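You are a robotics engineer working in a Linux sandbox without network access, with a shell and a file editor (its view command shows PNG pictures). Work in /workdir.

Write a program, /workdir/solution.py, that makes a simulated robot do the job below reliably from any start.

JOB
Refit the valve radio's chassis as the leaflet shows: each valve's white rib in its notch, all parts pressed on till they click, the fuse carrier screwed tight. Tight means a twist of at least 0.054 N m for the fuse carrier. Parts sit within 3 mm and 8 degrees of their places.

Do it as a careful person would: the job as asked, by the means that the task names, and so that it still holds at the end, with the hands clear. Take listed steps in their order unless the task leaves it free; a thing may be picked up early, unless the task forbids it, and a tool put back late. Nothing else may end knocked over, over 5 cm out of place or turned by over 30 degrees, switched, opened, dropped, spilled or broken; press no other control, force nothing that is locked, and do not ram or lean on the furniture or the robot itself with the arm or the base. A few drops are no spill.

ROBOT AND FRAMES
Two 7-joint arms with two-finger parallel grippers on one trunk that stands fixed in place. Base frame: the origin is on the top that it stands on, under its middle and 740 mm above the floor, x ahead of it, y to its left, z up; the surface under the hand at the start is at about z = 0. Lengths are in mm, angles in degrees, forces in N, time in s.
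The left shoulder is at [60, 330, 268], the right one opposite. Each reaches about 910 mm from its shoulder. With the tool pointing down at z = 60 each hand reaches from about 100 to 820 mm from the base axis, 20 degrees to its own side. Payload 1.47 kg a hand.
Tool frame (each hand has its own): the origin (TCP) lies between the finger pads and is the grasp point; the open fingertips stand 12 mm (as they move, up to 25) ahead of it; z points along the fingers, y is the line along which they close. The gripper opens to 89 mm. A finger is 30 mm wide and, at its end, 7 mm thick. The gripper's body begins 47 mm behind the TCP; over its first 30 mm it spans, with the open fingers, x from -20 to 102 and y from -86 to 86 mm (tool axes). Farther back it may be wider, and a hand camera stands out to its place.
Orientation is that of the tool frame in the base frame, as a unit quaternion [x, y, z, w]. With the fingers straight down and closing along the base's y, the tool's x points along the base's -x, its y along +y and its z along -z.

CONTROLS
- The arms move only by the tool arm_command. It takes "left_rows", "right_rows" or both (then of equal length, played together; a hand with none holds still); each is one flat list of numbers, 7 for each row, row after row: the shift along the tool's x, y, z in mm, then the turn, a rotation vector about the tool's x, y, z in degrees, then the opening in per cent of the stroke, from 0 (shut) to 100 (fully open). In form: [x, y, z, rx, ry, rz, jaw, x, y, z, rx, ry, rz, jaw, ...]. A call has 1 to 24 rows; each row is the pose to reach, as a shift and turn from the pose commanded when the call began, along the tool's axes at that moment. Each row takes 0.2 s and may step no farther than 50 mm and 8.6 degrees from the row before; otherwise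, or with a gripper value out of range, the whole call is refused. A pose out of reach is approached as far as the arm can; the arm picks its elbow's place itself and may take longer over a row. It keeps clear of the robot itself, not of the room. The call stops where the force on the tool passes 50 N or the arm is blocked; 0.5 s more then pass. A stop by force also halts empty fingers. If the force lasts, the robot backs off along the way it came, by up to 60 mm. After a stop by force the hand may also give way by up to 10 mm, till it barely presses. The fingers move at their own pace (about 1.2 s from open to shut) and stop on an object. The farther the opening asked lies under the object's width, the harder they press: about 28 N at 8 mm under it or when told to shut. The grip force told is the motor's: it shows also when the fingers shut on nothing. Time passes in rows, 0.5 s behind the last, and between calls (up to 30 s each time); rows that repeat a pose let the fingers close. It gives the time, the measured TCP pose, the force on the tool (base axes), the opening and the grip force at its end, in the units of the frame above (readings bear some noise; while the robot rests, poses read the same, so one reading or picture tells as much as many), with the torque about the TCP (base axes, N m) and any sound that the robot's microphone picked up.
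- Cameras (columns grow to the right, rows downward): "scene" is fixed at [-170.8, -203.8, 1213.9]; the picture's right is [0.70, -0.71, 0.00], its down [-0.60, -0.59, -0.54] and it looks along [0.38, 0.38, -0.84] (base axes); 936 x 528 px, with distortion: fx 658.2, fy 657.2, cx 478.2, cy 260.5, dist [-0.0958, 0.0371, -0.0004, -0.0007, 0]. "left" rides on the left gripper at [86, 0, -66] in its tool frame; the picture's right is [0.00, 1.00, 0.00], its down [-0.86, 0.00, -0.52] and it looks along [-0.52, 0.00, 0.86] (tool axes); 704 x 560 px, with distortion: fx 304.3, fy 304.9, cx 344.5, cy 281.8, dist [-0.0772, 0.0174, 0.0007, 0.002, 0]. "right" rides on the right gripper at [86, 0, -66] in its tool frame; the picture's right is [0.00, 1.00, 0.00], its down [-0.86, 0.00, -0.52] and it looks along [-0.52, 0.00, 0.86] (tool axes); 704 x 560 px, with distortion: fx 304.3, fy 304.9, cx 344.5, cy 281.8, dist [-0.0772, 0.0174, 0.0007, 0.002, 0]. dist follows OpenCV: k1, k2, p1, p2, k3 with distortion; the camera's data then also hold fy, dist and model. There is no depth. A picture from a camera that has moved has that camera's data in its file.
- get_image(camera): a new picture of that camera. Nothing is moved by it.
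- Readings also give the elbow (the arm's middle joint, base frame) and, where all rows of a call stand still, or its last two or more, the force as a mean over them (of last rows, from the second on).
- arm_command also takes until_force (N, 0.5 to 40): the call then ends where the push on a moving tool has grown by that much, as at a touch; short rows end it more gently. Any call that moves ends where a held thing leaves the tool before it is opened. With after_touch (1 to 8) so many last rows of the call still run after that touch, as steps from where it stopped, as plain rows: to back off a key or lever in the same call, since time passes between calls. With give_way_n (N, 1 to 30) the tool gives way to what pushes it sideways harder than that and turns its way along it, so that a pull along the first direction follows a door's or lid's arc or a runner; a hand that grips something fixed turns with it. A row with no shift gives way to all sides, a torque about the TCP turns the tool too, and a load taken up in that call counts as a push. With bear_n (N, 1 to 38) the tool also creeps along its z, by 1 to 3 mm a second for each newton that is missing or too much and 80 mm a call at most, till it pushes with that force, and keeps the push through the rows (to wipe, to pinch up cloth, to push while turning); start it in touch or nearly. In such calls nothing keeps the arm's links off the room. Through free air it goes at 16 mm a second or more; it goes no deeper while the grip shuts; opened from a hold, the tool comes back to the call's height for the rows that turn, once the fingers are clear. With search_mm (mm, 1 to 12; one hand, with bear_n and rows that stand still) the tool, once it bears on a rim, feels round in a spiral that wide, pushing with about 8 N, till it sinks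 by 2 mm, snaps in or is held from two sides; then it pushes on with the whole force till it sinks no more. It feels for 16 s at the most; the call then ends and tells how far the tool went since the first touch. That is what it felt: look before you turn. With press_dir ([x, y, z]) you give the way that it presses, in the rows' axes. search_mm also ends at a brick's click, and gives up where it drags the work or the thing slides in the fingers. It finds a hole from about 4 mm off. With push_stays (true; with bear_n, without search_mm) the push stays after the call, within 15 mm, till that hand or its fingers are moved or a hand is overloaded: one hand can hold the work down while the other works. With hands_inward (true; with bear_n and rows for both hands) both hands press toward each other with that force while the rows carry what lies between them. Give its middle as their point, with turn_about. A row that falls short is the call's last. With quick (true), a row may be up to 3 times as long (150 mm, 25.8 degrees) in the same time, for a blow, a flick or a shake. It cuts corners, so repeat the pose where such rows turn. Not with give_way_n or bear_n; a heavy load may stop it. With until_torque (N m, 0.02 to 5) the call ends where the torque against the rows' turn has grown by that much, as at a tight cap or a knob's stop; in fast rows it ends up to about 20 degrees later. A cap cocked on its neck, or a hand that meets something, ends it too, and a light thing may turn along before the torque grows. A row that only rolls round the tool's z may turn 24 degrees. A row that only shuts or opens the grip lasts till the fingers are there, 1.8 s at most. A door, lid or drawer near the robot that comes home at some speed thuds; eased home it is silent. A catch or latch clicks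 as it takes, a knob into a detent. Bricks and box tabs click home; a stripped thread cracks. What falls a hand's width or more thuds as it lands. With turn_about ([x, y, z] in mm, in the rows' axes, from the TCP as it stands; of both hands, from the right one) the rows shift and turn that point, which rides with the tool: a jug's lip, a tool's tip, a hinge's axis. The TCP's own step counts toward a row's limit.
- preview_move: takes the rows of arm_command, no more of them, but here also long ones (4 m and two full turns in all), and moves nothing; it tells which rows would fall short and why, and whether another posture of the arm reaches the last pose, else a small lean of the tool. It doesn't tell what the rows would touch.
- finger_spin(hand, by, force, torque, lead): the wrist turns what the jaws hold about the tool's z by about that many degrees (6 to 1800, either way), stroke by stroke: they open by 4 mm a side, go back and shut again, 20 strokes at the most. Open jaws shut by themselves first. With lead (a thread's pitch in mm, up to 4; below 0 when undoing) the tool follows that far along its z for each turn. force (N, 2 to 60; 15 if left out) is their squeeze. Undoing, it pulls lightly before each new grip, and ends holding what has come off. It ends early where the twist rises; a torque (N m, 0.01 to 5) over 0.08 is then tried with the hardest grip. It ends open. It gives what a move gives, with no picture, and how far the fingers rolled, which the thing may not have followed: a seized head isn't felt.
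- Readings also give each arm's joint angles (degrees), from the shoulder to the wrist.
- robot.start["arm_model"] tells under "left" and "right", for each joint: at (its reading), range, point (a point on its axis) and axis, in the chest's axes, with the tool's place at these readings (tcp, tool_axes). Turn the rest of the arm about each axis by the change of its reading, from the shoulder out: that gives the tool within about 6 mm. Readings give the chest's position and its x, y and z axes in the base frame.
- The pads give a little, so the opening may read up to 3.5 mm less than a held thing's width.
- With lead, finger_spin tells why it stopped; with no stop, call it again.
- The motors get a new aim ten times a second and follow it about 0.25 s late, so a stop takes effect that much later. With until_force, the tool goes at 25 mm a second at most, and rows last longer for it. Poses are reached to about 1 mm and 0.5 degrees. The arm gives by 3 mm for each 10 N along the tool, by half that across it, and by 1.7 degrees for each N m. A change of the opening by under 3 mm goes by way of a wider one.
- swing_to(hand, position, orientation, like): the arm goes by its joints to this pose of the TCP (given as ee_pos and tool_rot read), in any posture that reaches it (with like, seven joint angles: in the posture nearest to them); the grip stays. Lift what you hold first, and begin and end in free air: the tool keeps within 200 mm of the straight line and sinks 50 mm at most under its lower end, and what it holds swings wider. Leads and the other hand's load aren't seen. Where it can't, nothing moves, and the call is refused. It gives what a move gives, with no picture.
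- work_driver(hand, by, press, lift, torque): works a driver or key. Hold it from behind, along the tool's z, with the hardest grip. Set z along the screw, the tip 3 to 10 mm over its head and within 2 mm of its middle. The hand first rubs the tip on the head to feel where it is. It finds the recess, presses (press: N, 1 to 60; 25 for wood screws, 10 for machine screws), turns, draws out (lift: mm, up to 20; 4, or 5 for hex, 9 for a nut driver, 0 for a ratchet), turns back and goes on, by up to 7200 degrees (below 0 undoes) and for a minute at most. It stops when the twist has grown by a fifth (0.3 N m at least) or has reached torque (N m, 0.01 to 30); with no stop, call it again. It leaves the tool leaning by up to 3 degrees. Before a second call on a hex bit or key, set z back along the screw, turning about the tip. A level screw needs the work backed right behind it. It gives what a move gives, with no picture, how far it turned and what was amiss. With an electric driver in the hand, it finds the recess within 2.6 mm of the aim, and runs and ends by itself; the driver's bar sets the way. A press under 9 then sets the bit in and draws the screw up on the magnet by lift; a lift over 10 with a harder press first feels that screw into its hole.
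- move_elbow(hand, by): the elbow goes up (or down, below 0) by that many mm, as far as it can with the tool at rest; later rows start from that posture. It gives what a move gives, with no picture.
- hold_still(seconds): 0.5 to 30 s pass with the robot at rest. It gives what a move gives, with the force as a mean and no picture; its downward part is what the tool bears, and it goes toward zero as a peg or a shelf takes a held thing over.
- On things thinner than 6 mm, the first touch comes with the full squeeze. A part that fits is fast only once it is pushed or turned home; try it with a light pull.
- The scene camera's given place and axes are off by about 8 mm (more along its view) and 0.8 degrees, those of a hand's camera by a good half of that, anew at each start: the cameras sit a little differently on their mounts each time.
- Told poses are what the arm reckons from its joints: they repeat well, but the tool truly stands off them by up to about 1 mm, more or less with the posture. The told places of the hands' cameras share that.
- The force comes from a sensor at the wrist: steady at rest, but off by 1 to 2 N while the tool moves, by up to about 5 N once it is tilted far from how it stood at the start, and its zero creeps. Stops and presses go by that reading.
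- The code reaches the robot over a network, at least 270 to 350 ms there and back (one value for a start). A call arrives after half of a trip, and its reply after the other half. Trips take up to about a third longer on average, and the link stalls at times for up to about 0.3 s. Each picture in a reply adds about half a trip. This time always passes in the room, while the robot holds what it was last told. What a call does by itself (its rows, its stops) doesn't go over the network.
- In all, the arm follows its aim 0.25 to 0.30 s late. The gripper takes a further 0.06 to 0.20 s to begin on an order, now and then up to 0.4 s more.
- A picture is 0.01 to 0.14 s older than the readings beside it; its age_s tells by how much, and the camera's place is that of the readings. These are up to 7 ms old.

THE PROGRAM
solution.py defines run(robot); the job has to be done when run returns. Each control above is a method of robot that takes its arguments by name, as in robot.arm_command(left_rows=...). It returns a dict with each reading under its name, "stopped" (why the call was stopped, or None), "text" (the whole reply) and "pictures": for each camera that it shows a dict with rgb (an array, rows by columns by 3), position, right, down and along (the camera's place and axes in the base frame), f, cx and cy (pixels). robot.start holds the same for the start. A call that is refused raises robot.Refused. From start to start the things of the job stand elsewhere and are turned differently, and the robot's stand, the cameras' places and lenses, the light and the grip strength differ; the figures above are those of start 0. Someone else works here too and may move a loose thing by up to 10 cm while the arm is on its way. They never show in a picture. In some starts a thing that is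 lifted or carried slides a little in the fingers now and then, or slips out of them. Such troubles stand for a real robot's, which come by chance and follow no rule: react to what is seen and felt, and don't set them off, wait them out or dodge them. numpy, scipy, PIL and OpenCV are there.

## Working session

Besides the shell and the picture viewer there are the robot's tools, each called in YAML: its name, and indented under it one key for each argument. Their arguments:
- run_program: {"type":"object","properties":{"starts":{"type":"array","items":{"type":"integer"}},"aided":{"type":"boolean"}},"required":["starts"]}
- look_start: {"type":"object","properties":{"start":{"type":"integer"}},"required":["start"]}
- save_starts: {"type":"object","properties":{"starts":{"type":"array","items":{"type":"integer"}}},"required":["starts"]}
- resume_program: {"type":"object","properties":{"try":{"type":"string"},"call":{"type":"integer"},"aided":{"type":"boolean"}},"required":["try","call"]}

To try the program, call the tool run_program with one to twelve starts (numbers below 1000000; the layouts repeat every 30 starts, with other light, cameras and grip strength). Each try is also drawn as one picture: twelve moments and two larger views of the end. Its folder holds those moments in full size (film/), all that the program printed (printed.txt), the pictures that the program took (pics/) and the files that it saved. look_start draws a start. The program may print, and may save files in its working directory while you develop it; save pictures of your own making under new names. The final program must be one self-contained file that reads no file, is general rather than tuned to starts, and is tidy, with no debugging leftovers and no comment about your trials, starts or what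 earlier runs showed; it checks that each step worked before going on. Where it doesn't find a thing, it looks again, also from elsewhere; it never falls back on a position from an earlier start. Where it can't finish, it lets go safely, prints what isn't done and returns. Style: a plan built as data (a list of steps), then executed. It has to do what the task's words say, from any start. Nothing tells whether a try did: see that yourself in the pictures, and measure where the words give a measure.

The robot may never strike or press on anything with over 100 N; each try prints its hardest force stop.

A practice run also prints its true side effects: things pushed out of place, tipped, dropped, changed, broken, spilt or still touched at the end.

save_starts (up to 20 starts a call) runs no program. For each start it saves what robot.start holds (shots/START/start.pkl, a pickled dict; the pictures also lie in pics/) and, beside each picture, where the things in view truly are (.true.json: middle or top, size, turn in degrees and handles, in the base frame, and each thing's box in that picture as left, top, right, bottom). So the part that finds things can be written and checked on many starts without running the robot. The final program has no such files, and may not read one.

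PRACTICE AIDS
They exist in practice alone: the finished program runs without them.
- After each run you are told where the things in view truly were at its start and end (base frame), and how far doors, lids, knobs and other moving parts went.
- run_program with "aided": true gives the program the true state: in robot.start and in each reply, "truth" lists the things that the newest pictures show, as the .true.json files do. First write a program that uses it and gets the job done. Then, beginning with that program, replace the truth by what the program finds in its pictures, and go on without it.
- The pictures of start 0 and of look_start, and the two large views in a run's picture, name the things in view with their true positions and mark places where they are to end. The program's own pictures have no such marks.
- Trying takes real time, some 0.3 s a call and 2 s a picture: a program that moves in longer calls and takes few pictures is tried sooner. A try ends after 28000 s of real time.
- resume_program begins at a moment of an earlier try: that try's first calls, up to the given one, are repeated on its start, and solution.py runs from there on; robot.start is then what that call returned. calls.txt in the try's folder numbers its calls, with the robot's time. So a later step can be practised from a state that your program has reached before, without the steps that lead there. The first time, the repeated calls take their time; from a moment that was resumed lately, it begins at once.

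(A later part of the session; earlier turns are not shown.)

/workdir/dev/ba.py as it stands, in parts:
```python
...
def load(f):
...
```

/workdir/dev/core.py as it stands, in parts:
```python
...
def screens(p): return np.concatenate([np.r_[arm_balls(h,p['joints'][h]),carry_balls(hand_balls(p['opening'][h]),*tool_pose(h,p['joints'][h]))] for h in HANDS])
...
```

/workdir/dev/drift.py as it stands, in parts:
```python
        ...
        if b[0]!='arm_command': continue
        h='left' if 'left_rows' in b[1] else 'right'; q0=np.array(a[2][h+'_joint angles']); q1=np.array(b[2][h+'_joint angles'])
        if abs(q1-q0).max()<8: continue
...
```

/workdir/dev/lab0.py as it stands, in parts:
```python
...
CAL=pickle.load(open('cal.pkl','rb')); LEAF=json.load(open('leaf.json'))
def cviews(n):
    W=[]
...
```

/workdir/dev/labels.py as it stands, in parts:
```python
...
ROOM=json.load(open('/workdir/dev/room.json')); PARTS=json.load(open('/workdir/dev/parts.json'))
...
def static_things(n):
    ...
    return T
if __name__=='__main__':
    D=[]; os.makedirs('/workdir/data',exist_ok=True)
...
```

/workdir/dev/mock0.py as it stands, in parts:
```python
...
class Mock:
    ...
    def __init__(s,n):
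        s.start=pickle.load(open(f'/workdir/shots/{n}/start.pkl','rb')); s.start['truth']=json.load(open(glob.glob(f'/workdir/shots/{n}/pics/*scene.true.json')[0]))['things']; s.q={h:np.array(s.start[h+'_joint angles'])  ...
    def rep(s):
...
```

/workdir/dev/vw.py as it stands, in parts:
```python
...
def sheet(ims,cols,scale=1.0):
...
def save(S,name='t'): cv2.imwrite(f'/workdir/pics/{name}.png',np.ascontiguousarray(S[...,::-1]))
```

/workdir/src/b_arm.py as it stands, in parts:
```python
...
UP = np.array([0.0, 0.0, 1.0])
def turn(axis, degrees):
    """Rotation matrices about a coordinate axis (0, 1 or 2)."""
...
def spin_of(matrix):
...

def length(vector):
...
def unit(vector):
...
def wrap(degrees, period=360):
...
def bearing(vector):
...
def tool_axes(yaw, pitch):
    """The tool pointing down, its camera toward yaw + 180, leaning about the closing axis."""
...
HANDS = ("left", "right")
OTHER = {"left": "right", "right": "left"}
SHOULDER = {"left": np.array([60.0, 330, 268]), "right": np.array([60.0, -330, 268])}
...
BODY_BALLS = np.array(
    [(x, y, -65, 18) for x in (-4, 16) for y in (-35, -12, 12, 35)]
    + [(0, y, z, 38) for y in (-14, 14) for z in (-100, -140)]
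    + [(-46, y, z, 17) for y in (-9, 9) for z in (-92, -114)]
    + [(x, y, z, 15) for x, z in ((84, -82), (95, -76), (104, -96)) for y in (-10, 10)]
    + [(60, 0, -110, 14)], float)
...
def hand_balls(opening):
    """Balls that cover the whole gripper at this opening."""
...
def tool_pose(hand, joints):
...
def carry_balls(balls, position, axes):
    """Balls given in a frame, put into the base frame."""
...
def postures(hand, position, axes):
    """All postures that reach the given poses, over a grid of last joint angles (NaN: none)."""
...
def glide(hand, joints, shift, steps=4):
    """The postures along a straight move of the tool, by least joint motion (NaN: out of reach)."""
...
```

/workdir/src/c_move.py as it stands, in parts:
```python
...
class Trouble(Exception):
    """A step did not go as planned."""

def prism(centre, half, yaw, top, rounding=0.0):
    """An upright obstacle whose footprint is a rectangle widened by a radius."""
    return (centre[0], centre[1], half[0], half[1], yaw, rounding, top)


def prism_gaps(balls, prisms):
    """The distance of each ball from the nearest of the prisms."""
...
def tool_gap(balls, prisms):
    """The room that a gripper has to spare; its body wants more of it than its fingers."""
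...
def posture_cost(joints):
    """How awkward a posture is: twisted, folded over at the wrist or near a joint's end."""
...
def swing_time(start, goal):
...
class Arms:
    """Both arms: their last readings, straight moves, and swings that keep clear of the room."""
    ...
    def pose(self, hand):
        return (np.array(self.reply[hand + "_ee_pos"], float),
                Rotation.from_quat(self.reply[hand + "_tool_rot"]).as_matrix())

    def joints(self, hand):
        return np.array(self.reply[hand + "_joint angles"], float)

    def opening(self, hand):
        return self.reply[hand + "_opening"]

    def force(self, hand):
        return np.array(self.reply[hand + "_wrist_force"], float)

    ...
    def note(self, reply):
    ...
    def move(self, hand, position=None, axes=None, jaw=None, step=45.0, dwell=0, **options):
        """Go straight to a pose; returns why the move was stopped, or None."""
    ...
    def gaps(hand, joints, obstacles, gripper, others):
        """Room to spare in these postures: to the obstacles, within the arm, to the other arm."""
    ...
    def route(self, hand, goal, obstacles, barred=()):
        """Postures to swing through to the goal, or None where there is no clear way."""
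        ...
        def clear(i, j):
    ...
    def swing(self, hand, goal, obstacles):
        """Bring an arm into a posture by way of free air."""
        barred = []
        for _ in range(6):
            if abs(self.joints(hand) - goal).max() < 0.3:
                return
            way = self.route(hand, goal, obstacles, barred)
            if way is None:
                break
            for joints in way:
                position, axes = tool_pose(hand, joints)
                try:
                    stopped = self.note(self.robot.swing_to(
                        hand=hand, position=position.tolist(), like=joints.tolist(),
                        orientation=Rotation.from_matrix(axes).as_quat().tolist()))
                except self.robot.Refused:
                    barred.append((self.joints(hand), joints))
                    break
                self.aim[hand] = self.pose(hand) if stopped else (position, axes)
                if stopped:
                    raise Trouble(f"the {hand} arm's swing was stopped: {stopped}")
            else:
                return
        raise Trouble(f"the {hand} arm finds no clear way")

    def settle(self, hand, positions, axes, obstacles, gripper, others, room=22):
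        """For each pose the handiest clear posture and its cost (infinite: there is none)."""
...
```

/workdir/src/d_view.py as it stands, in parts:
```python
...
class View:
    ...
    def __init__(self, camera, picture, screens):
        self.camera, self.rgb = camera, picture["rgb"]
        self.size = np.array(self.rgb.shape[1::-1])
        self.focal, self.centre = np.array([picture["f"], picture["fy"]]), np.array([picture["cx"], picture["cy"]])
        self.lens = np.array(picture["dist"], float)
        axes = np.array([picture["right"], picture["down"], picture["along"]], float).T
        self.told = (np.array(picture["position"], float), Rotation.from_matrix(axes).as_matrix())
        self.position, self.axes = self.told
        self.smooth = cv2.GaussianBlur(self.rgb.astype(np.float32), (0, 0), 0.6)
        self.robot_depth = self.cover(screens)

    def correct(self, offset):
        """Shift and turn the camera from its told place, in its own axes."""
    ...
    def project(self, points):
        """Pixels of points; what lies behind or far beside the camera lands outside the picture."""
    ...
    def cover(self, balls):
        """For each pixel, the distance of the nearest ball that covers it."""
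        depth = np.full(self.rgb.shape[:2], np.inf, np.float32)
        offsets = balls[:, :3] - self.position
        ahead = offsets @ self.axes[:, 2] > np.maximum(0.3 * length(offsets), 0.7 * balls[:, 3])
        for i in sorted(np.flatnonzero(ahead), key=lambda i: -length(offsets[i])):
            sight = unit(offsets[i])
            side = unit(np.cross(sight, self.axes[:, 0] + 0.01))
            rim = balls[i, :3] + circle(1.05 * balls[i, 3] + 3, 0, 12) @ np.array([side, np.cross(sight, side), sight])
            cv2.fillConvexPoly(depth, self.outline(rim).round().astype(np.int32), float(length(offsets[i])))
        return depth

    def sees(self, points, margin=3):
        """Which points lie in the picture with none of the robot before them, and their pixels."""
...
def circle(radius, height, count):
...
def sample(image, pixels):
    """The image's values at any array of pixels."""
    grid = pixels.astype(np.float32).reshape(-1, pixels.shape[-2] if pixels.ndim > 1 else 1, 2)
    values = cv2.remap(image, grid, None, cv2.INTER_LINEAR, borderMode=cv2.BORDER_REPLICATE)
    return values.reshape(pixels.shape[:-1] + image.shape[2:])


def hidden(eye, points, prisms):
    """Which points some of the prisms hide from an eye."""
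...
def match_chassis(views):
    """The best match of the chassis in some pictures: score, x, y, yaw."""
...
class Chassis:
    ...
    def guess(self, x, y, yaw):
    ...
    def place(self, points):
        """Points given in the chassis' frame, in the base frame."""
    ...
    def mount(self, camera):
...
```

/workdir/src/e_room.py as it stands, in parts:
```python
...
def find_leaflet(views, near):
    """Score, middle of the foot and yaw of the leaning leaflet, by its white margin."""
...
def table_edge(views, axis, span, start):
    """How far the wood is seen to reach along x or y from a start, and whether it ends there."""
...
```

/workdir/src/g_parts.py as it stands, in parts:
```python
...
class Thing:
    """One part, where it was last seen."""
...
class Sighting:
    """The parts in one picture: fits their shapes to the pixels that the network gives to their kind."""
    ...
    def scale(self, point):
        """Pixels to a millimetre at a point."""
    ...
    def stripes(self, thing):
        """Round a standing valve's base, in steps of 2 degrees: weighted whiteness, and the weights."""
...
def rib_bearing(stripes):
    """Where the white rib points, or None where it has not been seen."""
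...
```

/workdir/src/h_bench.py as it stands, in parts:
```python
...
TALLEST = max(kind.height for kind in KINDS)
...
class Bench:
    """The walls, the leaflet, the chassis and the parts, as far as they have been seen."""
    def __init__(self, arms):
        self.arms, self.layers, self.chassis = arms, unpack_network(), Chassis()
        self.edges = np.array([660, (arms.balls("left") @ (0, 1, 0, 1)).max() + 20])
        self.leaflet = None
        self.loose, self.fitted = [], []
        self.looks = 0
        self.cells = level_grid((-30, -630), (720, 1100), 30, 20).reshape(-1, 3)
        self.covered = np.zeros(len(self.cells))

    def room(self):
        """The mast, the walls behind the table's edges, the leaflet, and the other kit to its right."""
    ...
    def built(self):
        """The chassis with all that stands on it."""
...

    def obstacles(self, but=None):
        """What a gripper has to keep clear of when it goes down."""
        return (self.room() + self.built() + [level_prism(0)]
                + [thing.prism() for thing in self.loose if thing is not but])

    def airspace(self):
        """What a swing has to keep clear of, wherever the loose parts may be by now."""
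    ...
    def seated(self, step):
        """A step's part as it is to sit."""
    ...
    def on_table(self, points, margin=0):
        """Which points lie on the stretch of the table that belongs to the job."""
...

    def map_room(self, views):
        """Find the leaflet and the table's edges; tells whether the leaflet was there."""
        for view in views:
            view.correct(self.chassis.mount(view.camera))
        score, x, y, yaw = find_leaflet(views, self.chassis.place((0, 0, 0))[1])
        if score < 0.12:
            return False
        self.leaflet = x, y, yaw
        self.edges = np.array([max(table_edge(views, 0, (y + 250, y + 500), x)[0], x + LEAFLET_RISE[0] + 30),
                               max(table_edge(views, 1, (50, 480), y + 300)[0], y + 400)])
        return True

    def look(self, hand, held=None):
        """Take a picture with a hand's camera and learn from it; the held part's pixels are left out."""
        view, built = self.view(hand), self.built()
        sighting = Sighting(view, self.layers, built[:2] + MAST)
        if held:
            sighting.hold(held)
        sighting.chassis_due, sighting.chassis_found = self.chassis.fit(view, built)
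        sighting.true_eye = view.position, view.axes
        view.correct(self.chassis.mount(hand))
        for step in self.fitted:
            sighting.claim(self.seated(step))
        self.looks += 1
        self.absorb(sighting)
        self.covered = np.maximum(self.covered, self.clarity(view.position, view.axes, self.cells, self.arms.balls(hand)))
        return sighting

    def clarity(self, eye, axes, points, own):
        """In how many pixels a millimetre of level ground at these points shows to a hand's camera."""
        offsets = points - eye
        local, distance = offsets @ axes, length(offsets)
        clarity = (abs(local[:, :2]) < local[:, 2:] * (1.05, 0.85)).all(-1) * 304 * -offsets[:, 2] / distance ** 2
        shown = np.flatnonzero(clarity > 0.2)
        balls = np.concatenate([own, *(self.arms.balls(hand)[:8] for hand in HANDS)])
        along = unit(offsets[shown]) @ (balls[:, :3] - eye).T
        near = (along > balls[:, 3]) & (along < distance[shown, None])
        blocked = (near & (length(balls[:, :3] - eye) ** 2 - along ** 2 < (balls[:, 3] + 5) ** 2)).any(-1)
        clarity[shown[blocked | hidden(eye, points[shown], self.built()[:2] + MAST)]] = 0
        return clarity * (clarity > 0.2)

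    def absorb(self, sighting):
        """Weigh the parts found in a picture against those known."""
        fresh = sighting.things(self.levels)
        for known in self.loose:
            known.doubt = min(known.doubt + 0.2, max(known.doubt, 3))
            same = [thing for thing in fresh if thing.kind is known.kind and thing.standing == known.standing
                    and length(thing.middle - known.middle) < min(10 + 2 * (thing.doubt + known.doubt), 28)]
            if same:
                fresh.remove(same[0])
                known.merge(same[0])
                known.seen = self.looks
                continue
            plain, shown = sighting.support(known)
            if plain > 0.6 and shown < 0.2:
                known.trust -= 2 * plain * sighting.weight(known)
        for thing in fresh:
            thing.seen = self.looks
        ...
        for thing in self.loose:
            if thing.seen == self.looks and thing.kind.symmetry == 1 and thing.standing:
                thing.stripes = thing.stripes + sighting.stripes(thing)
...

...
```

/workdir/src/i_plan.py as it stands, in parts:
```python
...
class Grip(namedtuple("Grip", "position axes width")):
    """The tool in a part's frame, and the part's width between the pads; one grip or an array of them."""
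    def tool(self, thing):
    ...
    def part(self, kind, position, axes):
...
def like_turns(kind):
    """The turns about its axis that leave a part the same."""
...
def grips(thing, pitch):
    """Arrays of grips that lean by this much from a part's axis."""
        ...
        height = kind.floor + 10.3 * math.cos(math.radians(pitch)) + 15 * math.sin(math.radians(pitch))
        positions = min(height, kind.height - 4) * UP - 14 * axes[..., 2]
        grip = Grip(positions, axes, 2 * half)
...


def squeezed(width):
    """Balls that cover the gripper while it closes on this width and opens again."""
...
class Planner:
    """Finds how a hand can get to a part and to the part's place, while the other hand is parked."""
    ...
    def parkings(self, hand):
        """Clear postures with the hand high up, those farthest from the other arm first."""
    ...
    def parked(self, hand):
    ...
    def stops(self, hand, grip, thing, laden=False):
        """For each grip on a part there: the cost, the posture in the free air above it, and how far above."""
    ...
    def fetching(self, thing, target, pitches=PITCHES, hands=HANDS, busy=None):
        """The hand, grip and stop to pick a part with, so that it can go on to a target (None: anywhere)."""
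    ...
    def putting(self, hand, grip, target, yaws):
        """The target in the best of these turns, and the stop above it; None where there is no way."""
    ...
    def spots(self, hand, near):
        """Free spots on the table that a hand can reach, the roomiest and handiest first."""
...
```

```bash
cd /workdir; python3 - <<'EOF'
s=open('src/d_view.py').read()
s=s.replace("self.smooth = cv2.GaussianBlur(self.rgb.astype(np.float32), (0, 0), 0.6)","self.smooth = cv2.GaussianBlur(self.rgb, (0, 0), 0.6)")
s=s.replace("depth = np.full(self.rgb.shape[:2], np.inf, np.float32)","depth = np.full(self.rgb.shape[:2], 60000, np.uint16)")
s=s.replace("    return values.reshape(pixels.shape[:-1] + image.shape[2:])","    return values.reshape(pixels.shape[:-1] + image.shape[2:]).astype(np.float32)")
open('src/d_view.py','w').write(s)
s=open('src/h_bench.py').read()
s=s.replace('''np.array([660, (arms.balls("left") @ (0, 1, 0, 1)).max() + 20])
''','''np.array([660, max((arms.balls("left") @ (0, 1, 0, 1)).max() + 20, SHOULDER["left"][1] + 170)])
        self.edge_found = False
''')
old=s[s.index('    def map_room('):s.index('    def look(self')]
new='''    def locate(self, views):
        """Find the chassis, and the leaflet behind it, in some pictures; tells whether both were there."""
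        score, x, y, yaw = match_chassis(views)
        if score < 0.25:
            return False
        self.chassis.guess(x, y, yaw)
        if not sum(self.chassis.fit(view, self.built())[1] for view in views if view.camera in HANDS):
            return False
        for view in views:
            view.correct(self.chassis.mount(view.camera))
        if self.leaflet is None:
            score, *leaflet = find_leaflet(views, y)
            self.leaflet = leaflet if score > 0.12 else None
        return self.leaflet is not None

    def measure_edges(self, views):
        x, y, _ = self.leaflet
        back = table_edge(views, 0, (y + 250, y + 500), x)[0]
        left, self.edge_found = table_edge(views, 1, (50, 480), y + 300)
        self.edges = np.array([max(back, x + LEAFLET_RISE[0] + 30), left if self.edge_found else max(left, self.edges[1])])

'''
s=s.replace(old,new)
s=s.replace('''            if thing.seen == self.looks and thing.kind.symmetry == 1 and thing.standing:''','''            if thing.seen == self.looks and thing.kind.symmetry == 1 and thing.standing and sighting.scale(thing.foot) > 1:''')
s=s.replace("hidden(eye, points[shown], self.built()[:2] + MAST)]] = 0","hidden(eye, points[shown], self.screens())]] = 0")
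s=s.replace("Sighting(view, self.layers, built[:2] + MAST)","Sighting(view, self.layers, self.screens())")
s=s.replace('''    def obstacles(self''','''    def screens(self):
        """The large things that may hide a part."""
        return MAST + (self.built()[:2] if self.leaflet else [])

    def obstacles(self''')
open('src/h_bench.py','w').write(s)
EOF
cat > src/j_scout.py <<'EOF'


# ---------------------------------------------------------------- looking round

class Scout:
    """Takes the hands' cameras to where they show what is still unknown."""

    def __init__(self, arms, bench, planner):
        self.arms, self.bench, self.planner = arms, bench, planner
        self.random = np.random.default_rng(0)
        self.busy = None
        self.mounts = {}
        for hand in HANDS:
            (eye, sight), (position, axes) = bench.view(hand, arms.reply["pictures"]).told, arms.pose(hand)
            self.mounts[hand] = (eye - position) @ axes, axes.T @ sight

    def park(self, hand):
        for joints in self.planner.parkings(hand)[:4]:
            if self.arms.route(hand, joints, self.bench.airspace()) is not None:
                return self.arms.swing(hand, joints, self.bench.airspace())
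        raise Trouble(f"the {hand} arm cannot get out of the way")

    def go(self, hand, joints):
        """Swing an arm into a posture, with the other one parked."""
        if self.busy != hand:
            self.park(OTHER[hand])
            self.busy = hand
        self.arms.swing(hand, joints, self.bench.airspace())

    def visit(self, targets, worth, distances, hands=HANDS):
        """Bring a camera to the most rewarding of some poses that face the targets; returns its hand."""
        options, count = [], 70
        for hand in hands:
            offset, sight = self.mounts[hand]
            axes = tool_axes(self.random.uniform(0, 360, count), self.random.choice((-30, -15, 0, 0, 15, 30), count))
            rays = axes @ sight @ unit(np.array([0, -0.25, 1]))
            eyes = self.random.choice(targets, count) - rays * self.random.uniform(*distances, (count, 1))
            joints, costs = self.arms.settle(hand, eyes - axes @ offset, axes, self.bench.airspace(),
                                             hand_balls(self.arms.opening(hand)), self.planner.parked(OTHER[hand]))
            for i in np.flatnonzero(costs < 130):
                gain = worth(hand, eyes[i], axes[i] @ sight, self.arms.balls(hand, joints[i]))
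                options.append((gain / (80 + costs[i] + 30 * (hand != self.busy)), hand, joints[i]))
        for gain, hand, joints in sorted(options, key=lambda option: -option[0])[:5]:
            if gain > 0:
                try:
                    self.go(hand, joints)
                    return hand
                except NoWay:
                    continue
        return None

    def find_chassis(self, views):
        """Look over the table from high up till the chassis and the leaflet are found."""
        bench, unseen = self.bench, np.ones(len(self.bench.cells), bool)

        def worth(_, eye, axes, own):
            return (bench.clarity(eye, axes, bench.cells[unseen], own) > 0.35).sum()

        for attempt in range(10):
            hand = self.visit(bench.cells[unseen], worth, (470, 600))
            if hand:
                views.append(bench.view(hand))
                unseen &= bench.clarity(*views[-1].told, bench.cells, self.arms.balls(hand)) < 0.35
            if attempt >= 2 and bench.locate(views):
                return
            unseen |= unseen.mean() < 0.2
        raise Trouble("the chassis or its leaflet is nowhere to be seen")

    def calibrate(self, hand):
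        """Pictures of the chassis with the hand turned all ways, which tell how its camera sits."""
        points, yaws, views = self.bench.chassis.place(self.bench.chassis.points[::6]), [], []

        def worth(_, eye, axes, own):
            novelty = min([80, *abs(wrap(np.array(yaws) - bearing(axes[:, 0])))]) + 5
            return novelty * self.bench.clarity(eye, axes, points, own).clip(0, 1).sum()

        for _ in range(4):
            if self.visit(points, worth, (250, 400), [hand]) or self.visit(points, worth, (400, 560), [hand]):
                views.append(self.bench.look(hand).view)
                yaws.append(bearing(views[-1].axes[:, 0]))
        return views

    def sweep(self, clarity, done=lambda: False, views=None):
        """Look at the table till all of it has been seen this clearly, or till the search is done."""
        bench = self.bench
        for _ in range(16):
            beyond = (0, 0 if bench.edge_found else 120, 0)
            wanted = (bench.on_table(bench.cells - beyond, 15) & (bench.covered < clarity)
                      & (prism_gaps(np.c_[bench.cells, 0 * bench.covered], bench.room()[:-2] + bench.built()[:1]) > 10))
            cells = bench.cells[wanted]

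            def worth(_, eye, axes, own):
                return (bench.clarity(eye, axes, cells, own) > clarity).sum() - 2

            hand = not done() and len(cells) and self.visit(cells, worth, (170 / clarity, 230 / clarity))
            if not hand:
                return
            view = bench.look(hand).view
            if views is not None:
                views.append(view)
                bench.measure_edges(views)

    def survey(self):
        views = [self.bench.view(camera, self.arms.robot.start["pictures"]) for camera in ("scene", *HANDS)]
        self.find_chassis(views)
        self.bench.measure_edges(views)
        for hand in sorted(HANDS, key=lambda hand: length(self.bench.chassis.place((0, 0, 0)) - SHOULDER[hand])):
            views += self.calibrate(hand)
        self.bench.measure_edges(views)
        self.sweep(0.58, views=views)

    def find(self, kind):
        """The loose parts of a kind; where none is known, the table is searched anew, and closer."""
        for clarity in (0.58, 0.8, 1.0):
            if not self.bench.stock(kind):
                self.bench.covered[:] = 0
                self.sweep(clarity, done=lambda: self.bench.stock(kind))
        return self.bench.stock(kind)

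    def find_rib(self, valve):
        """Look at a standing valve from round about till its rib shows; tells whether it did."""
        outward = circle(1, 0, 36)
        for _ in range(5):
            if valve not in self.bench.loose or rib_bearing(valve.stripes) is not None:
                break
            points, others = valve.foot + 15 * outward + 4 * UP, self.bench.obstacles(but=valve)
            unseen = 0.02 + (valve.stripes[1, ::5] < 0.05)

            def worth(_, eye, axes, own):
                facing = (unit(eye - points) * outward).sum(-1) * 304 / length(eye - points)
                shown = (self.bench.clarity(eye, axes, points, own) > 0) & ~hidden(eye, points, others)
                return (unseen * shown * (facing > 0.5) * facing).sum()

            hand = self.visit([valve.foot + 25 * UP], worth, (200, 280))
            if hand:
                self.bench.look(hand)
        return rib_bearing(valve.stripes) is not None
EOF
python3 - <<'EOF'
s=open('/workdir/src/c_move.py').read()
s=s.replace('''def prism(centre''','''class NoWay(Trouble):
    """An arm finds no clear way to a posture."""


def prism(centre''',1)
s=s.replace('raise Trouble(f"the {hand} arm finds no clear way")','raise NoWay(f"the {hand} arm finds no clear way")')
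open('/workdir/src/c_move.py','w').write(s)
s=open('/workdir/src/j_scout.py').read()
s=s.replace('raise Trouble(f"the {hand} arm cannot get out of the way")','raise NoWay(f"the {hand} arm cannot get out of the way")')
open('/workdir/src/j_scout.py','w').write(s)
EOF
cat > src/k_job.py <<'EOF'


# ---------------------------------------------------------------- handling the parts

class Fitter:
    """Carries out the steps: picks a part up, brings it to its place, makes it fast and checks it."""

    def __init__(self, robot):
        self.robot, self.arms = robot, Arms(robot)
        self.bench = Bench(self.arms)
        self.planner = Planner(self.arms, self.bench)
        self.scout = Scout(self.arms, self.bench, self.planner)
        self.hand = self.kind = self.grip = self.origin = None
        self.way_up = None

    def held(self):
        return self.grip.part(self.kind, *self.arms.pose(self.hand))

    def hold(self, kind, grip):
        self.kind, self.grip = kind, grip
        self.arms.load[self.hand] = grip.part(kind, np.zeros(3), np.eye(3)).balls() if grip else np.zeros((0, 4))

    def line_up(self, position, axes, **options):
        """Move to a pose, making up for how far the arm was seen to stand off its last aim."""
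        miss = (self.arms.aim[self.hand][0] - self.arms.pose(self.hand)[0]).clip(-1.5, 1.5)
        return self.arms.move(self.hand, position + miss, axes, **options)

    def rise(self):
        """Straight up into free air."""
        if self.way_up is not None:
            position = self.arms.aim[self.hand][0]
            self.arms.move(self.hand, np.r_[position[:2], max(position[2], self.way_up)], step=20)
            self.way_up = None

    def pick(self, hand, thing, grip, stop):
        """Close in on a loose part, looking at it again on the way down, grip it and lift it."""
        arms, bench, planned = self.arms, self.bench, grip.tool(thing)
        self.hand = hand
        thing.failed.append((hand, planned[1]))
        self.scout.go(hand, stop.joints)
        self.way_up = planned[0][2] + stop.lift
        arms.move(hand, jaw=grip.width + 2 * FINGER_ROOM, dwell=2)
        tips = carry_balls(hand_balls(grip.width), *planned)[len(BODY_BALLS):] @ (0, 0, 1, -1)
        for height in (min(thing.prism()[-1] - tips.min() + 8, stop.lift), 0):
            bench.look(hand)
            if thing.seen != bench.looks:
                thing.trust -= 1
                raise Trouble(f"the {thing.kind.name} is not seen where it was")
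            position, axes = grip.tool(thing)
            if (length(position - planned[0]) > 12 or length(spin_of(axes.T @ planned[1])) > 15
                    or tool_gap(carry_balls(squeezed(grip.width), position, axes), bench.obstacles(but=thing)) < 0):
                thing.failed.pop()
                raise Trouble(f"things round the {thing.kind.name} are not as they were")
            if height:
                self.line_up(position + max(height, arms.pose(hand)[0][2] - position[2] - 5) * UP, axes)
                stopped = self.line_up(position + height * UP, axes, step=15, until_force=8)
            else:
                stopped = self.line_up(position, axes, step=5, until_force=4)
            if stopped:
                raise Trouble(f"the hand met something on its way to the {thing.kind.name}")
        position, axes = arms.pose(hand)
        position, axes = (position - thing.foot) @ thing.axes, thing.axes.T @ axes
        position -= axes[:, 1] * (position @ grip.axes[:, 1])
        arms.move(hand, jaw=grip.width - 12)
        if not self.gripping(grip.width):
            arms.move(hand, jaw=grip.width + 2 * FINGER_ROOM)
            raise Trouble(f"the fingers closed to {arms.opening(hand)} mm, not on the {thing.kind.name}")
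        bench.loose.remove(thing)
        self.origin = thing
        self.hold(thing.kind, Grip(position, grip.axes, grip.width))
        bench.look(hand, self.held())
        self.way_up += max(0.0, thing.prism()[-1] * 0 + TALLEST + 25 - stop.lift)
        self.rise()
        self.check_grip()

    def gripping(self, width):
        return -4 < self.arms.opening(self.hand) - width < 2.5

    def check_grip(self):
        if not self.gripping(self.grip.width):
            name = self.kind.name
            self.hold(None, None)
            raise Trouble(f"the {name} has slipped out of the fingers")

    def bring(self, target, yaws):
        """Carry the held part over a target; returns the target in the turn that suits the arm."""
        way = self.planner.putting(self.hand, self.grip, target, yaws)
        if way is None:
            raise NoWay(f"the {self.kind.name} cannot be brought there in this grip")
        target, stop = way
        self.scout.go(self.hand, stop.joints)
        self.way_up = self.grip.tool(target)[0][2] + stop.lift
        self.check_grip()
        return target

    def let_go(self):
        """Take the load off the part, open the fingers and draw them back."""
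        self.arms.move(self.hand, jaw=self.grip.width + 2 * FINGER_ROOM)
        self.hold(None, None)
        self.rise()

    def set_down(self, near):
        """Stand the held part on a free spot that the given hand reaches well."""
        for spot in self.planner.spots(self.hand, near)[:12]:
            if length(spot - self.origin.foot) < 40:
                continue
            try:
                target = self.bring(Thing(self.kind, spot, np.eye(3)), np.arange(0, 360, 15))
            except NoWay:
                continue
            self.bench.look(self.hand, self.held())
            position, axes = self.grip.tool(target)
            balls = np.r_[carry_balls(squeezed(self.grip.width), position, axes), target.balls() + (0, 0, 25, 0)]
            if tool_gap(balls, self.bench.obstacles()) < 0:
                continue
            self.line_up(position + 25 * UP, axes, step=15, until_force=8)
            self.line_up(position - 6 * UP, axes, step=4, until_force=3)
            self.let_go()
            target.doubt, target.trust = 3, 2
            self.bench.loose.append(target)
            self.bench.look(self.hand)
            return
        raise Trouble(f"there is no free spot for the {self.kind.name}")

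    def fit(self, step):
        """Bring the held part over its place, make it fast there and let go."""
        arms, bench, hand = self.arms, self.bench, self.hand
        turned = self.bring(bench.seated(step), like_turns(step.kind))
        yaw = bearing(turned.axes[:, 0]) - bench.chassis.yaw
        for final in (False, True):
            sighting = bench.look(hand, self.held())
            if not sighting.chassis_found and not final:
                raise Trouble("the chassis is not seen where it was")
            target = Thing(step.kind, sighting.as_told(bench.chassis.place(step.seat)), turn(2, bench.chassis.yaw + yaw))
            position, axes = self.grip.tool(target)
            if self.line_up(position + (step.kind.entry + 5) * UP, axes, step=15, until_force=8, dwell=1):
                raise Trouble(f"the {step.kind.name} met something above its place")
        arms.sounds.clear()
        step.finish(self, position, axes)
        self.let_go()
        bench.fitted.append(step)
        bench.look(hand)

    def depth_left(self, position):
        return self.arms.pose(self.hand)[0][2] - position[2]

    def push(self, force, **options):
        down = -self.arms.aim[self.hand][1][2]
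        return self.arms.move(self.hand, dwell=3, bear_n=force, press_dir=down.tolist(), **options)

    def press(self, position, axes):
        """Push the part down its way till it clicks."""
        arms = self.arms
        self.line_up(position - 3 * UP, axes, step=4, until_force=4)
        if "snap" not in arms.sounds and self.depth_left(position) > 4:
            self.push(8, search_mm=3)
        for force in (8, 12):
            if "snap" not in arms.sounds:
                self.push(force)
        if "snap" not in arms.sounds and self.kind is not CAN:
            raise Trouble(f"the {self.kind.name} does not click home")

    def screw(self, position, axes):
        """Drop the carrier into its holder and turn it till it is tight."""
        arms = self.arms
        self.line_up(position - 3 * UP, axes, step=4, until_force=4)
        if self.depth_left(position) > 4:
            self.push(6, search_mm=3)
        for _ in range(4):
            arms.note(self.robot.finger_spin(hand=self.hand, by=360, force=15, torque=0.07, lead=1.0))
            arms.aim[self.hand] = arms.pose(self.hand)
            if "twist" in arms.reply["text"]:
                return
        raise Trouble("the fuse carrier does not get tight")

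    def fetch(self, step):
        """Get a step's part into a hand that can fit it, or do one thing toward that."""
        planner, target = self.planner, self.bench.seated(step)
        stock = self.scout.find(step.kind)
        if not stock:
            raise Trouble(f"no {step.kind.name} is to be seen")
        for thing in stock:
            if thing.standing and (step.kind.symmetry != 1 or self.scout.find_rib(thing)):
                way = planner.fetching(thing, target, (0,) if step.finish is Fitter.screw else PITCHES, busy=self.scout.busy)
                if way:
                    return self.pick(way[0], thing, *way[1:])
        receiver = min(HANDS, key=lambda hand: length(target.foot - SHOULDER[hand]))
        neighbours = sorted((thing for thing in self.bench.loose if thing.kind is not BLOCK),
                            key=lambda thing: length(thing.middle - stock[0].middle))
        for thing in stock + neighbours[1:4]:
            if thing not in self.bench.loose:
                return None
            way = planner.fetching(thing, None, PITCHES if thing.standing else (45,), busy=self.scout.busy)
            if way:
                self.pick(way[0], thing, *way[1:])
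                return self.set_down(receiver)
        raise Trouble(f"no hand can get at the {step.kind.name}")

    def carry_out(self, step):
        """Do one step, trying afresh after each trouble; tells whether it got done."""
        for _ in range(8):
            try:
                if self.grip:
                    self.set_down(self.hand)
                self.fetch(step)
                if self.grip:
                    self.fit(step)
                    return True
            except Trouble as trouble:
                print(f"{step.kind.name}: {trouble}")
                self.rise()
        return False
EOF
cat > src/x_plan.py <<'EOF'


# ---------------------------------------------------------------- the plan

# A step: the kind of part, the place of its foot in the chassis' frame, and how it is made fast.
Step = namedtuple("Step", "kind seat finish")
PLAN = [
    Step(KNOB, (5, -80, 47.6), Fitter.press),
    Step(KNOB, (69, -80, 47.6), Fitter.press),
    Step(KNOB, (133, -80, 47.6), Fitter.press),
    Step(COILS[0], (-58, -62, 45), Fitter.press),
    Step(COILS[1], (-103, -62, 45), Fitter.press),
    Step(COILS[2], (-148, -62, 45), Fitter.press),
    Step(FUSE, (146, 76, 85), Fitter.screw),
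    Step(LINK, (109, 76, 82), Fitter.press),
    Step(CAPACITOR, (-12, 75, 45), Fitter.press),
    Step(CAPACITOR, (45, 75, 45), Fitter.press),
    Step(FILTER, (-75, 12, 45), Fitter.press),
    Step(FILTER, (45, 12, 45), Fitter.press),
    Step(BLUE, (105, 12, 45), Fitter.press),
    Step(GOLD, (-15, 12, 45), Fitter.press),
    Step(RED, (-135, 12, 45), Fitter.press),
    Step(SILVER, (-72, 75, 45), Fitter.press),
    Step(BLACK, (-135, 75, 45), Fitter.press),
    Step(CAN, (-135, 12, 45), Fitter.press),
    Step(CAN, (-15, 12, 45), Fitter.press),
    Step(CAN, (105, 12, 45), Fitter.press),
]


def run(robot):
    fitter = Fitter(robot)
    fitter.scout.survey()
    for step in PLAN:
        if not fitter.carry_out(step):
            print("not done:", step.kind.name)
    for hand in HANDS:
        fitter.scout.park(hand)
EOF
cat > dev/mock1.py <<'EOF'
"""kinematic mock with true things: feasibility of the plan on all layouts"""
from labels import *
class Mock:
    class Refused(Exception): pass
    def __init__(s,n):
        s.start=pickle.load(open(f'/workdir/shots/{n}/start.pkl','rb')); s.q={h:np.array(s.start[h+'_joint angles']) for h in HANDS}; s.t=0; s.ns=0; s.op={h:88.8 for h in HANDS}; s.job=None
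    def rep(s,text=''):
        r={'text':text,'stopped':None,'time':s.t}
        for h in HANDS:
            p,R=tool_pose(h,s.q[h]); r.update({h+'_ee_pos':p,h+'_tool_rot':Rotation.from_matrix(R).as_quat(),h+'_joint angles':s.q[h],h+'_opening':s.op[h],h+'_wrist_force':[0,0,0],h+'_moment':[0,0,0]})
        return r
    def swing_to(s,hand,position,orientation,like): s.t+=swing_time(s.q[hand],np.array(like)); s.q[hand]=np.array(like); s.ns+=1; return s.rep()
    def finger_spin(s,**k): s.t+=8; return s.rep('twist')
    def arm_command(s,**k):
        h='left' if 'left_rows' in k else 'right'; rows=np.reshape(k[h+'_rows'],(-1,7)); s.t+=.85+.2*len(rows); p,R=tool_pose(h,s.q[h])
        if length(rows[-1,:3])>1e-6:
            q=glide(h,s.q[h],R@rows[-1,:3])[-1]
            if np.isnan(q).any(): print('   glide fails',p.round(),(R@rows[-1,:3]).round())
            else: s.q[h]=q
        o=rows[-1,6]*.888
        if abs(s.op[h]-o-12)>.01: s.op[h]=o+12 if abs(s.op[h]-o-22)<.01 and s.job.way_up is not None and length(rows[-1,:3])<1e-6 and len(rows)==1 else o
        return s.rep('heard: snap')
def fake(job,n):
    b=job.bench; b.chassis.state=CAL[n]['state'].copy(); r=ROOM[str(n)]; b.leaflet=r['leaf']; b.edges=np.array([r['back'],r['edge']]); b.edge_found=True; b.covered[:]=1
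    b.loose=[Thing(k,f,A,1,3) for k,f,A in static_things(n)]
    class S:
        chassis_found=100
        as_told=staticmethod(lambda p:p)
    def look(hand,held=None):
        b.looks+=1; job.robot.t+=.6
        for t in b.loose: t.seen=b.looks
        return S
    b.look=look; job.scout.find_rib=lambda t:True
if __name__=='__main__':
  for n in map(int,sys.argv[1:]):
    t=time.time(); m=Mock(n); job=m.job=Fitter(m); fake(job,n); log=[]; pick=job.pick; sd=job.set_down
    def p2(h,th,g,st): log.append(h[0]+('%d'%round(np.degrees(np.arccos(-g.axes[2,2].clip(-1,1)))) if g.axes[2,2]>-.99 else '')); return pick(h,th,g,st)
    def s2(near): log.append('<'+job.kind.name.split()[-2]+'>'); return sd(near)
    job.pick=p2; job.set_down=s2
    ok=[job.carry_out(s) for s in PLAN]
    print(n,sum(ok),'cpu %.0f sim %.0f swings %d'%(time.time()-t,m.t,m.ns),' '.join(log),flush=True)
EOF
cd dev; OMP_NUM_THREADS=1 python3 mock1.py 0 1 2 3 2>&1 | tail -n 30
```

```text
0 18 cpu 17 sim 975 swings 94 l15 l15 l45 <purple> l <fuse> l <gold> l <red> l <red> l <red> l <red> l <red> l l l l l <filter> l <orange> l <screening> l <screening> l <screening> l <orange> l <orange> l <orange> l l l l l l l l l l l l
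screening can: the left arm finds no clear way
screening can: there is no free spot for the screening can
screening can: there is no free spot for the screening can
screening can: there is no free spot for the screening can
screening can: there is no free spot for the screening can
screening can: there is no free spot for the screening can
screening can: there is no free spot for the screening can
screening can: there is no free spot for the screening can
screening can: there is no free spot for the screening can
screening can: there is no free spot for the screening can
screening can: there is no free spot for the screening can
screening can: there is no free spot for the screening can
screening can: there is no free spot for the screening can
screening can: there is no free spot for the screening can
screening can: there is no free spot for the screening can
screening can: there is no free spot for the screening can
1 17 cpu 34 sim 717 swings 62 l l l l l30 l l l l15 l15 l l l30 l l15 <silver> l <black> l <silver> l <silver> l <silver> l <silver> l <silver> l <silver> l l l l30 <screening> <screening> <screening> <screening> <screening> <screening> <screening> <screening> <screening> <screening> <screening> <screening> <screening> <screening> <screening>
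2 20 cpu 11 sim 659 swings 61 r r r l15 l l15 l30 <fuse> l l15 <voltage> l l l l l l l15 l l l l l15 l
3 20 cpu 13 sim 662 swings 63 r l15 r l15 l l15 l30 <fuse> l l <voltage> l l l l l l15 l30 l l l l l15 l15
```

```bash
cd /workdir/dev; cat > t11.py <<'EOF'
from mock1 import *
def why(job,hand,grip,thing):
    P=job.planner; positions,axes=grip.tool(thing); g=squeezed(grip.width); ob=job.bench.obstacles(but=thing); room=tool_gap(carry_balls(g,positions,axes),ob); free=room>1.5
    Q=postures(hand,positions+100*UP,axes); ik=np.isfinite(Q).all(-1); out=[]
    for i in np.flatnonzero(free&ik.any(1)):
        sp=job.arms.gaps(hand,Q[i][ik[i]],job.bench.airspace(),g,P.parked(OTHER[hand])); k=(sp-(3,30,45)).min(1).argmax(); out.append((*sp[k],posture_cost(Q[i][ik[i]][k])))
    st=P.stops(hand,grip,thing,True)
    return free.sum(),(free&ik.any(1)).sum(),(np.array(out)[:,:3]>=(3,30,45)).all(1).sum() if out else 0,np.isfinite(st.cost).sum(),round(st.cost.min())if np.isfinite(st.cost.min()) else None
for n in map(int,sys.argv[1:]):
    m=Mock(n); job=m.job=Fitter(m); fake(job,n); job.bench.loose=[]; print(n,job.bench.chassis.state[12:],job.planner.parkings('left')[0],job.planner.parkings('right')[0])
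    for s in PLAN:
        t=job.bench.seated(s); r=[why(job,h,next(grips(t,p)),t) for h in HANDS for p in (0,)]
        if min(x[3] for x in r if 1)<24 and max(x[3] for x in r)<(12 if not s.kind.breadth else 1): print('  ',s.kind.name,t.foot.round(),r)
        job.bench.fitted.append(s)
EOF
OMP_NUM_THREADS=1 python3 t11.py 0 1 2 3
```

```text
0 [333.62 369.74   0.02 -89.86] [-75.  -20.    0.  110.    0.   90.   91.4] [ -75.  -20.    0.  110.    0.   90. -100.]
   brown knob [254. 365.  48.] [(np.int64(24), np.int64(24), np.int64(22), np.int64(0), None), (np.int64(24), np.int64(0), 0, np.int64(0), None)]
   brown knob [254. 301.  48.] [(np.int64(24), np.int64(24), np.int64(22), np.int64(0), None), (np.int64(24), np.int64(24), np.int64(0), np.int64(0), None)]
   white voltage link [410. 261.  82.] [(np.int64(0), np.int64(0), 0, np.int64(0), None), (np.int64(0), np.int64(0), 0, np.int64(0), None)]
1 [340.21  98.93   0.08 -90.1 ] [ -45.  -20.    0.  110.    0.   90. -100.] [ -75.  -20.    0.  110.    0.   90. -100.]
   white voltage link [416. -10.  82.] [(np.int64(0), np.int64(0), 0, np.int64(0), None), (np.int64(0), np.int64(0), 0, np.int64(0), None)]
2 [339.27 150.26   0.02 -89.81] [ -60.  -20.    0.  110.    0.   90. -100.] [ -75.  -20.    0.  110.    0.   90. -100.]
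   white voltage link [416.  42.  82.] [(np.int64(0), np.int64(0), 0, np.int64(0), None), (np.int64(0), np.int64(0), 0, np.int64(0), None)]
3 [209.06  23.28   0.04 -88.54] [ -30.  -20.    0.  110.    0.   90. -100.] [ -75.  -20.    0.  110.    0.   90. -100.]
   green coil [143. 170.  45.] [(np.int64(24), np.int64(24), np.int64(20), np.int64(0), None), (np.int64(24), np.int64(24), np.int64(0), np.int64(0), None)]
   white voltage link [288. -84.  82.] [(np.int64(0), np.int64(0), 0, np.int64(0), None), (np.int64(0), np.int64(0), 0, np.int64(0), None)]
```

```bash
cd /workdir; sed -i 's/positions = min(height, kind.height - 4) \* UP/positions = height * UP/' src/i_plan.py; cd dev; cat > t12.py <<'EOF'
from mock1 import *
m=Mock(0); job=m.job=Fitter(m); fake(job,0); job.bench.loose=[]; t=job.bench.seated(PLAN[0]); grip=next(grips(t,0)); P=job.planner; hand='left'
pos,axes=grip.tool(t); g=squeezed(28); ob=job.bench.obstacles(); oth=P.parked('right')
q,c=job.arms.settle(hand,pos+84*UP,axes,job.bench.airspace(),g,oth,3)
way=glide(hand,q,-84*UP,3)
for i in range(0,24,4):
    print(q[i].round(),c[i].round(),way[i,-1].round(),job.arms.gaps(hand,np.nan_to_num(way[i]),ob,g,oth).min(0))
    Q=postures(hand,pos[i],axes[i]); Q=Q[np.isfinite(Q).all(-1)]; k=posture_cost(Q).argmin(); print('     low',Q[k].round(),job.arms.gaps(hand,Q[k],ob,g,oth))
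EOF
OMP_NUM_THREADS=1 python3 t12.py
```

```text
[ -9. -60.  -1. 171.  -1.  69.  81.] 12.0 [nan nan nan nan nan nan nan] [ 23.96  51.01 418.74]
     low [ 26. -61. -52. 178. -51.  63. 114.] [  7.15  54.99 445.56]
[ -9. -60.  -1. 171.  -1.  69. 141.] 12.0 [nan nan nan nan nan nan nan] [ 23.96  51.01 418.74]
     low [-47. -63.  53. 177.  52.  64. 105.] [  7.15  -3.72 298.4 ]
[  -9.  -60.   -1.  171.   -1.   69. -159.] 29.0 [nan nan nan nan nan nan nan] [ 23.96  36.82 418.74]
     low [  26.  -61.  -52.  178.  -51.   63. -126.] [  7.15  36.58 445.56]
[ -9. -60.  -1. 171.  -1.  69. -99.] 16.0 [nan nan nan nan nan nan nan] [ 23.96  51.01 418.74]
     low [ 26. -61. -52. 178. -51.  63. -66.] [  7.15  54.99 445.56]
[ -9. -60.  -1. 171.  -1.  69. -39.] 13.0 [nan nan nan nan nan nan nan] [ 23.96  51.01 418.74]
     low [ 26. -61. -52. 178. -51.  63.  -6.] [  7.15  54.99 445.56]
[ -9. -60.  -1. 171.  -1.  69.  21.] 12.0 [nan nan nan nan nan nan nan] [ 23.96  51.01 418.74]
     low [ 26. -61. -52. 178. -51.  63.  54.] [  7.15  54.99 445.56]
```

```bash
cd /workdir/dev; cat > t13.py <<'EOF'
from mock1 import *
def why(job,hand,grip,thing):
    P=job.planner; positions,axes=grip.tool(thing); g=squeezed(grip.width); ob=job.bench.obstacles(but=thing); room=tool_gap(carry_balls(g,positions,axes),ob); free=room>1.5
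    Q=postures(hand,positions,axes); ik=np.isfinite(Q).all(-1); out=[]
    for i in np.flatnonzero(free&ik.any(1)):
        sp=job.arms.gaps(hand,Q[i][ik[i]],ob,g,P.parked(OTHER[hand])); k=(sp-(1,20,35)).min(1).argmax(); out.append(sp[k])
    st=P.stops(hand,grip,thing,False)
    return '%d/%d/%d/%d'%(free.sum(),(free&ik.any(1)).sum(),(np.array(out)>=(1,20,35)).all(1).sum() if out else 0,np.isfinite(st.cost).sum())
for n in map(int,sys.argv[1:]):
    m=Mock(n); job=m.job=Fitter(m); fake(job,n); b=job.bench
    for s in PLAN:
        tg=b.seated(s); got=None
        for t in b.stock(s.kind):
            if t.standing and job.planner.fetching(t,tg): got=t; break
        if not got:
            got=t=b.stock(s.kind)[0]
            if not job.planner.fetching(t,None,PITCHES if t.standing else (45,)):
                print(n,'BLOCKED',s.kind.name,t.foot.round(),[why(job,h,g,t) for h in HANDS for p in PITCHES for g in grips(t,p)], sorted((round(length(o.foot-t.foot)),o.kind.name) for o in b.loose)[1:3])
            else: print(n,'relay',s.kind.name,t.foot.round(),tg.foot.round())
        b.loose.remove(got); b.fitted.append(s)
EOF
OMP_NUM_THREADS=1 python3 t13.py $(seq 0 29) > /tmp/t13.log 2>&1; grep -c relay /tmp/t13.log; grep -v relay /tmp/t13.log | cut -c1-330; grep relay /tmp/t13.log | awk '{print $3,$4}' | sort | uniq -c
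```

```text
0
1 BLOCKED red valve [140. 384.  14.] ['0/0/0/0', '1/1/1/0', '0/0/0/0', '0/0/0/0', '1/0/0/0', '0/0/0/0'] [(127, 'silver valve'), (276, 'wooden block')]
10 BLOCKED brown knob [87. -4.  0.] ['0/0/0/0', '0/0/0/0', '0/0/0/0', '0/0/0/0', '0/0/0/0', '0/0/0/0', '0/0/0/0', '0/0/0/0', '0/0/0/0', '0/0/0/0', '0/0/0/0', '0/0/0/0', '0/0/0/0', '0/0/0/0'] [(69, 'square filter can'), (122, 'orange capacitor')]
10 BLOCKED purple coil [ 57. 434.   0.] ['10/10/0/0', '11/5/0/0', '10/4/0/0', '12/7/0/0', '13/8/0/0', '10/10/0/0', '11/11/0/0', '10/0/0/0', '11/7/0/0', '10/7/0/0', '12/9/0/0', '13/9/0/0', '10/8/0/0', '11/9/0/0'] [(71, 'black valve'), (95, 'red valve')]
12 BLOCKED screening can [91.  0.  0.] ['0/0/0/0', '0/0/0/0', '0/0/0/0', '0/0/0/0', '0/0/0/0', '0/0/0/0', '0/0/0/0', '0/0/0/0', '0/0/0/0', '0/0/0/0', '0/0/0/0', '0/0/0/0', '0/0/0/0', '0/0/0/0'] [(715, 'wooden block')]
20 BLOCKED square filter can [ 479. -178.    0.] ['0/0/0/0', '0/0/0/0', '0/0/0/0', '0/0/0/0', '0/0/0/0', '0/0/0/0', '0/0/0/0', '0/0/0/0', '0/0/0/0', '0/0/0/0', '0/0/0/0', '0/0/0/0', '0/0/0/0', '0/0/0/0', '0/0/0/0', '0/0/0/0', '0/0/0/0', '0/0/0/0', '0/0/0/0', '0/0/0/0', '0/0/0/0', '0/0/0/0', '0/0/0/0', '0/0/0/0', '0/0/0/0', '0/0/
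21 BLOCKED white voltage link [84. 54.  0.] ['0/0/0/0', '0/0/0/0', '1/1/1/0', '0/0/0/0', '0/0/0/0', '0/0/0/0', '1/1/1/0', '1/1/1/0', '0/0/0/0', '0/0/0/0', '1/0/0/0', '1/0/0/0', '0/0/0/0', '0/0/0/0', '0/0/0/0', '0/0/0/0', '1/1/1/0', '0/0/0/0', '0/0/0/0', '0/0/0/0', '1/1/0/0', '1/1/0/0', '0/0/0/0', '0/0/0/0', '1/1/0/0', '1/1/0/0',
24 BLOCKED white voltage link [ 642. -194.    0.] ['0/0/0/0', '0/0/0/0', '0/0/0/0', '0/0/0/0', '0/0/0/0', '0/0/0/0', '1/0/0/0', '0/0/0/0', '0/0/0/0', '0/0/0/0', '1/0/0/0', '0/0/0/0', '0/0/0/0', '0/0/0/0', '0/0/0/0', '0/0/0/0', '0/0/0/0', '0/0/0/0', '0/0/0/0', '0/0/0/0', '1/1/1/0', '0/0/0/0', '0/0/0/0', '0/0/0/0', '1/1/0/0', '0/0
```

```bash
cd /workdir/dev; cat > t14.py <<'EOF'
from labels import *
ims=[]
for n,p in ((1,(140,384,14)),(10,(87,-4,10)),(10,(57,434,10)),(12,(91,0,30)),(20,(479,-178,20)),(21,(84,54,10)),(24,(642,-194,10)),(0,(0,0,0))):
    if n==0: continue
    p=np.array(p,float); W=cviews(n); ok=[(length(w.position-p),i) for i,w in enumerate(W) if w.sees(p[None],50)[0][0]]; ok.sort()
    for _,i in ok[:2]:
        w=W[i]; c=w.project(p); im=cv2.getRectSubPix((w.rgb*1.4).clip(0,255).astype('u1'),(220,220),tuple(map(float,c))); im=cv2.resize(im,None,fx=1.7,fy=1.7,interpolation=cv2.INTER_CUBIC); cv2.putText(im,str(n),(5,25),0,.9,(255,255,0),2); ims.append(im)
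    print(n,np.round(ROOM[str(n)]['leaf']),ROOM[str(n)]['back'],[(t['name'],t['yaw']) for t in PARTS[str(n)] if length(np.array(t['centre'][:2])-p[:2])<10])
save(sheet(ims,5))
EOF
python3 t14.py; tail -n 1 /tmp/train2.log
```

```text
1 [518.  98.   0.] 730.0 []
10 [467. 199.   0.] 683.0 [('brown knob', 0)]
10 [467. 199.   0.] 683.0 [('purple wave coil', 0)]
12 [517. 249.   0.] 733.0 [('screening can', -176.0)]
20 [519. -51.   0.] 731.0 [('square filter can', -86.0)]
21 [496. 178.  -1.] 732.0 [('white voltage link', 10.0)]
24 [518.  48.  -0.] 734.0 [('white voltage link', -159.0)]
23000 3040 loss 0.1801 h 0.112 miss 0.180 fp 0.119
```

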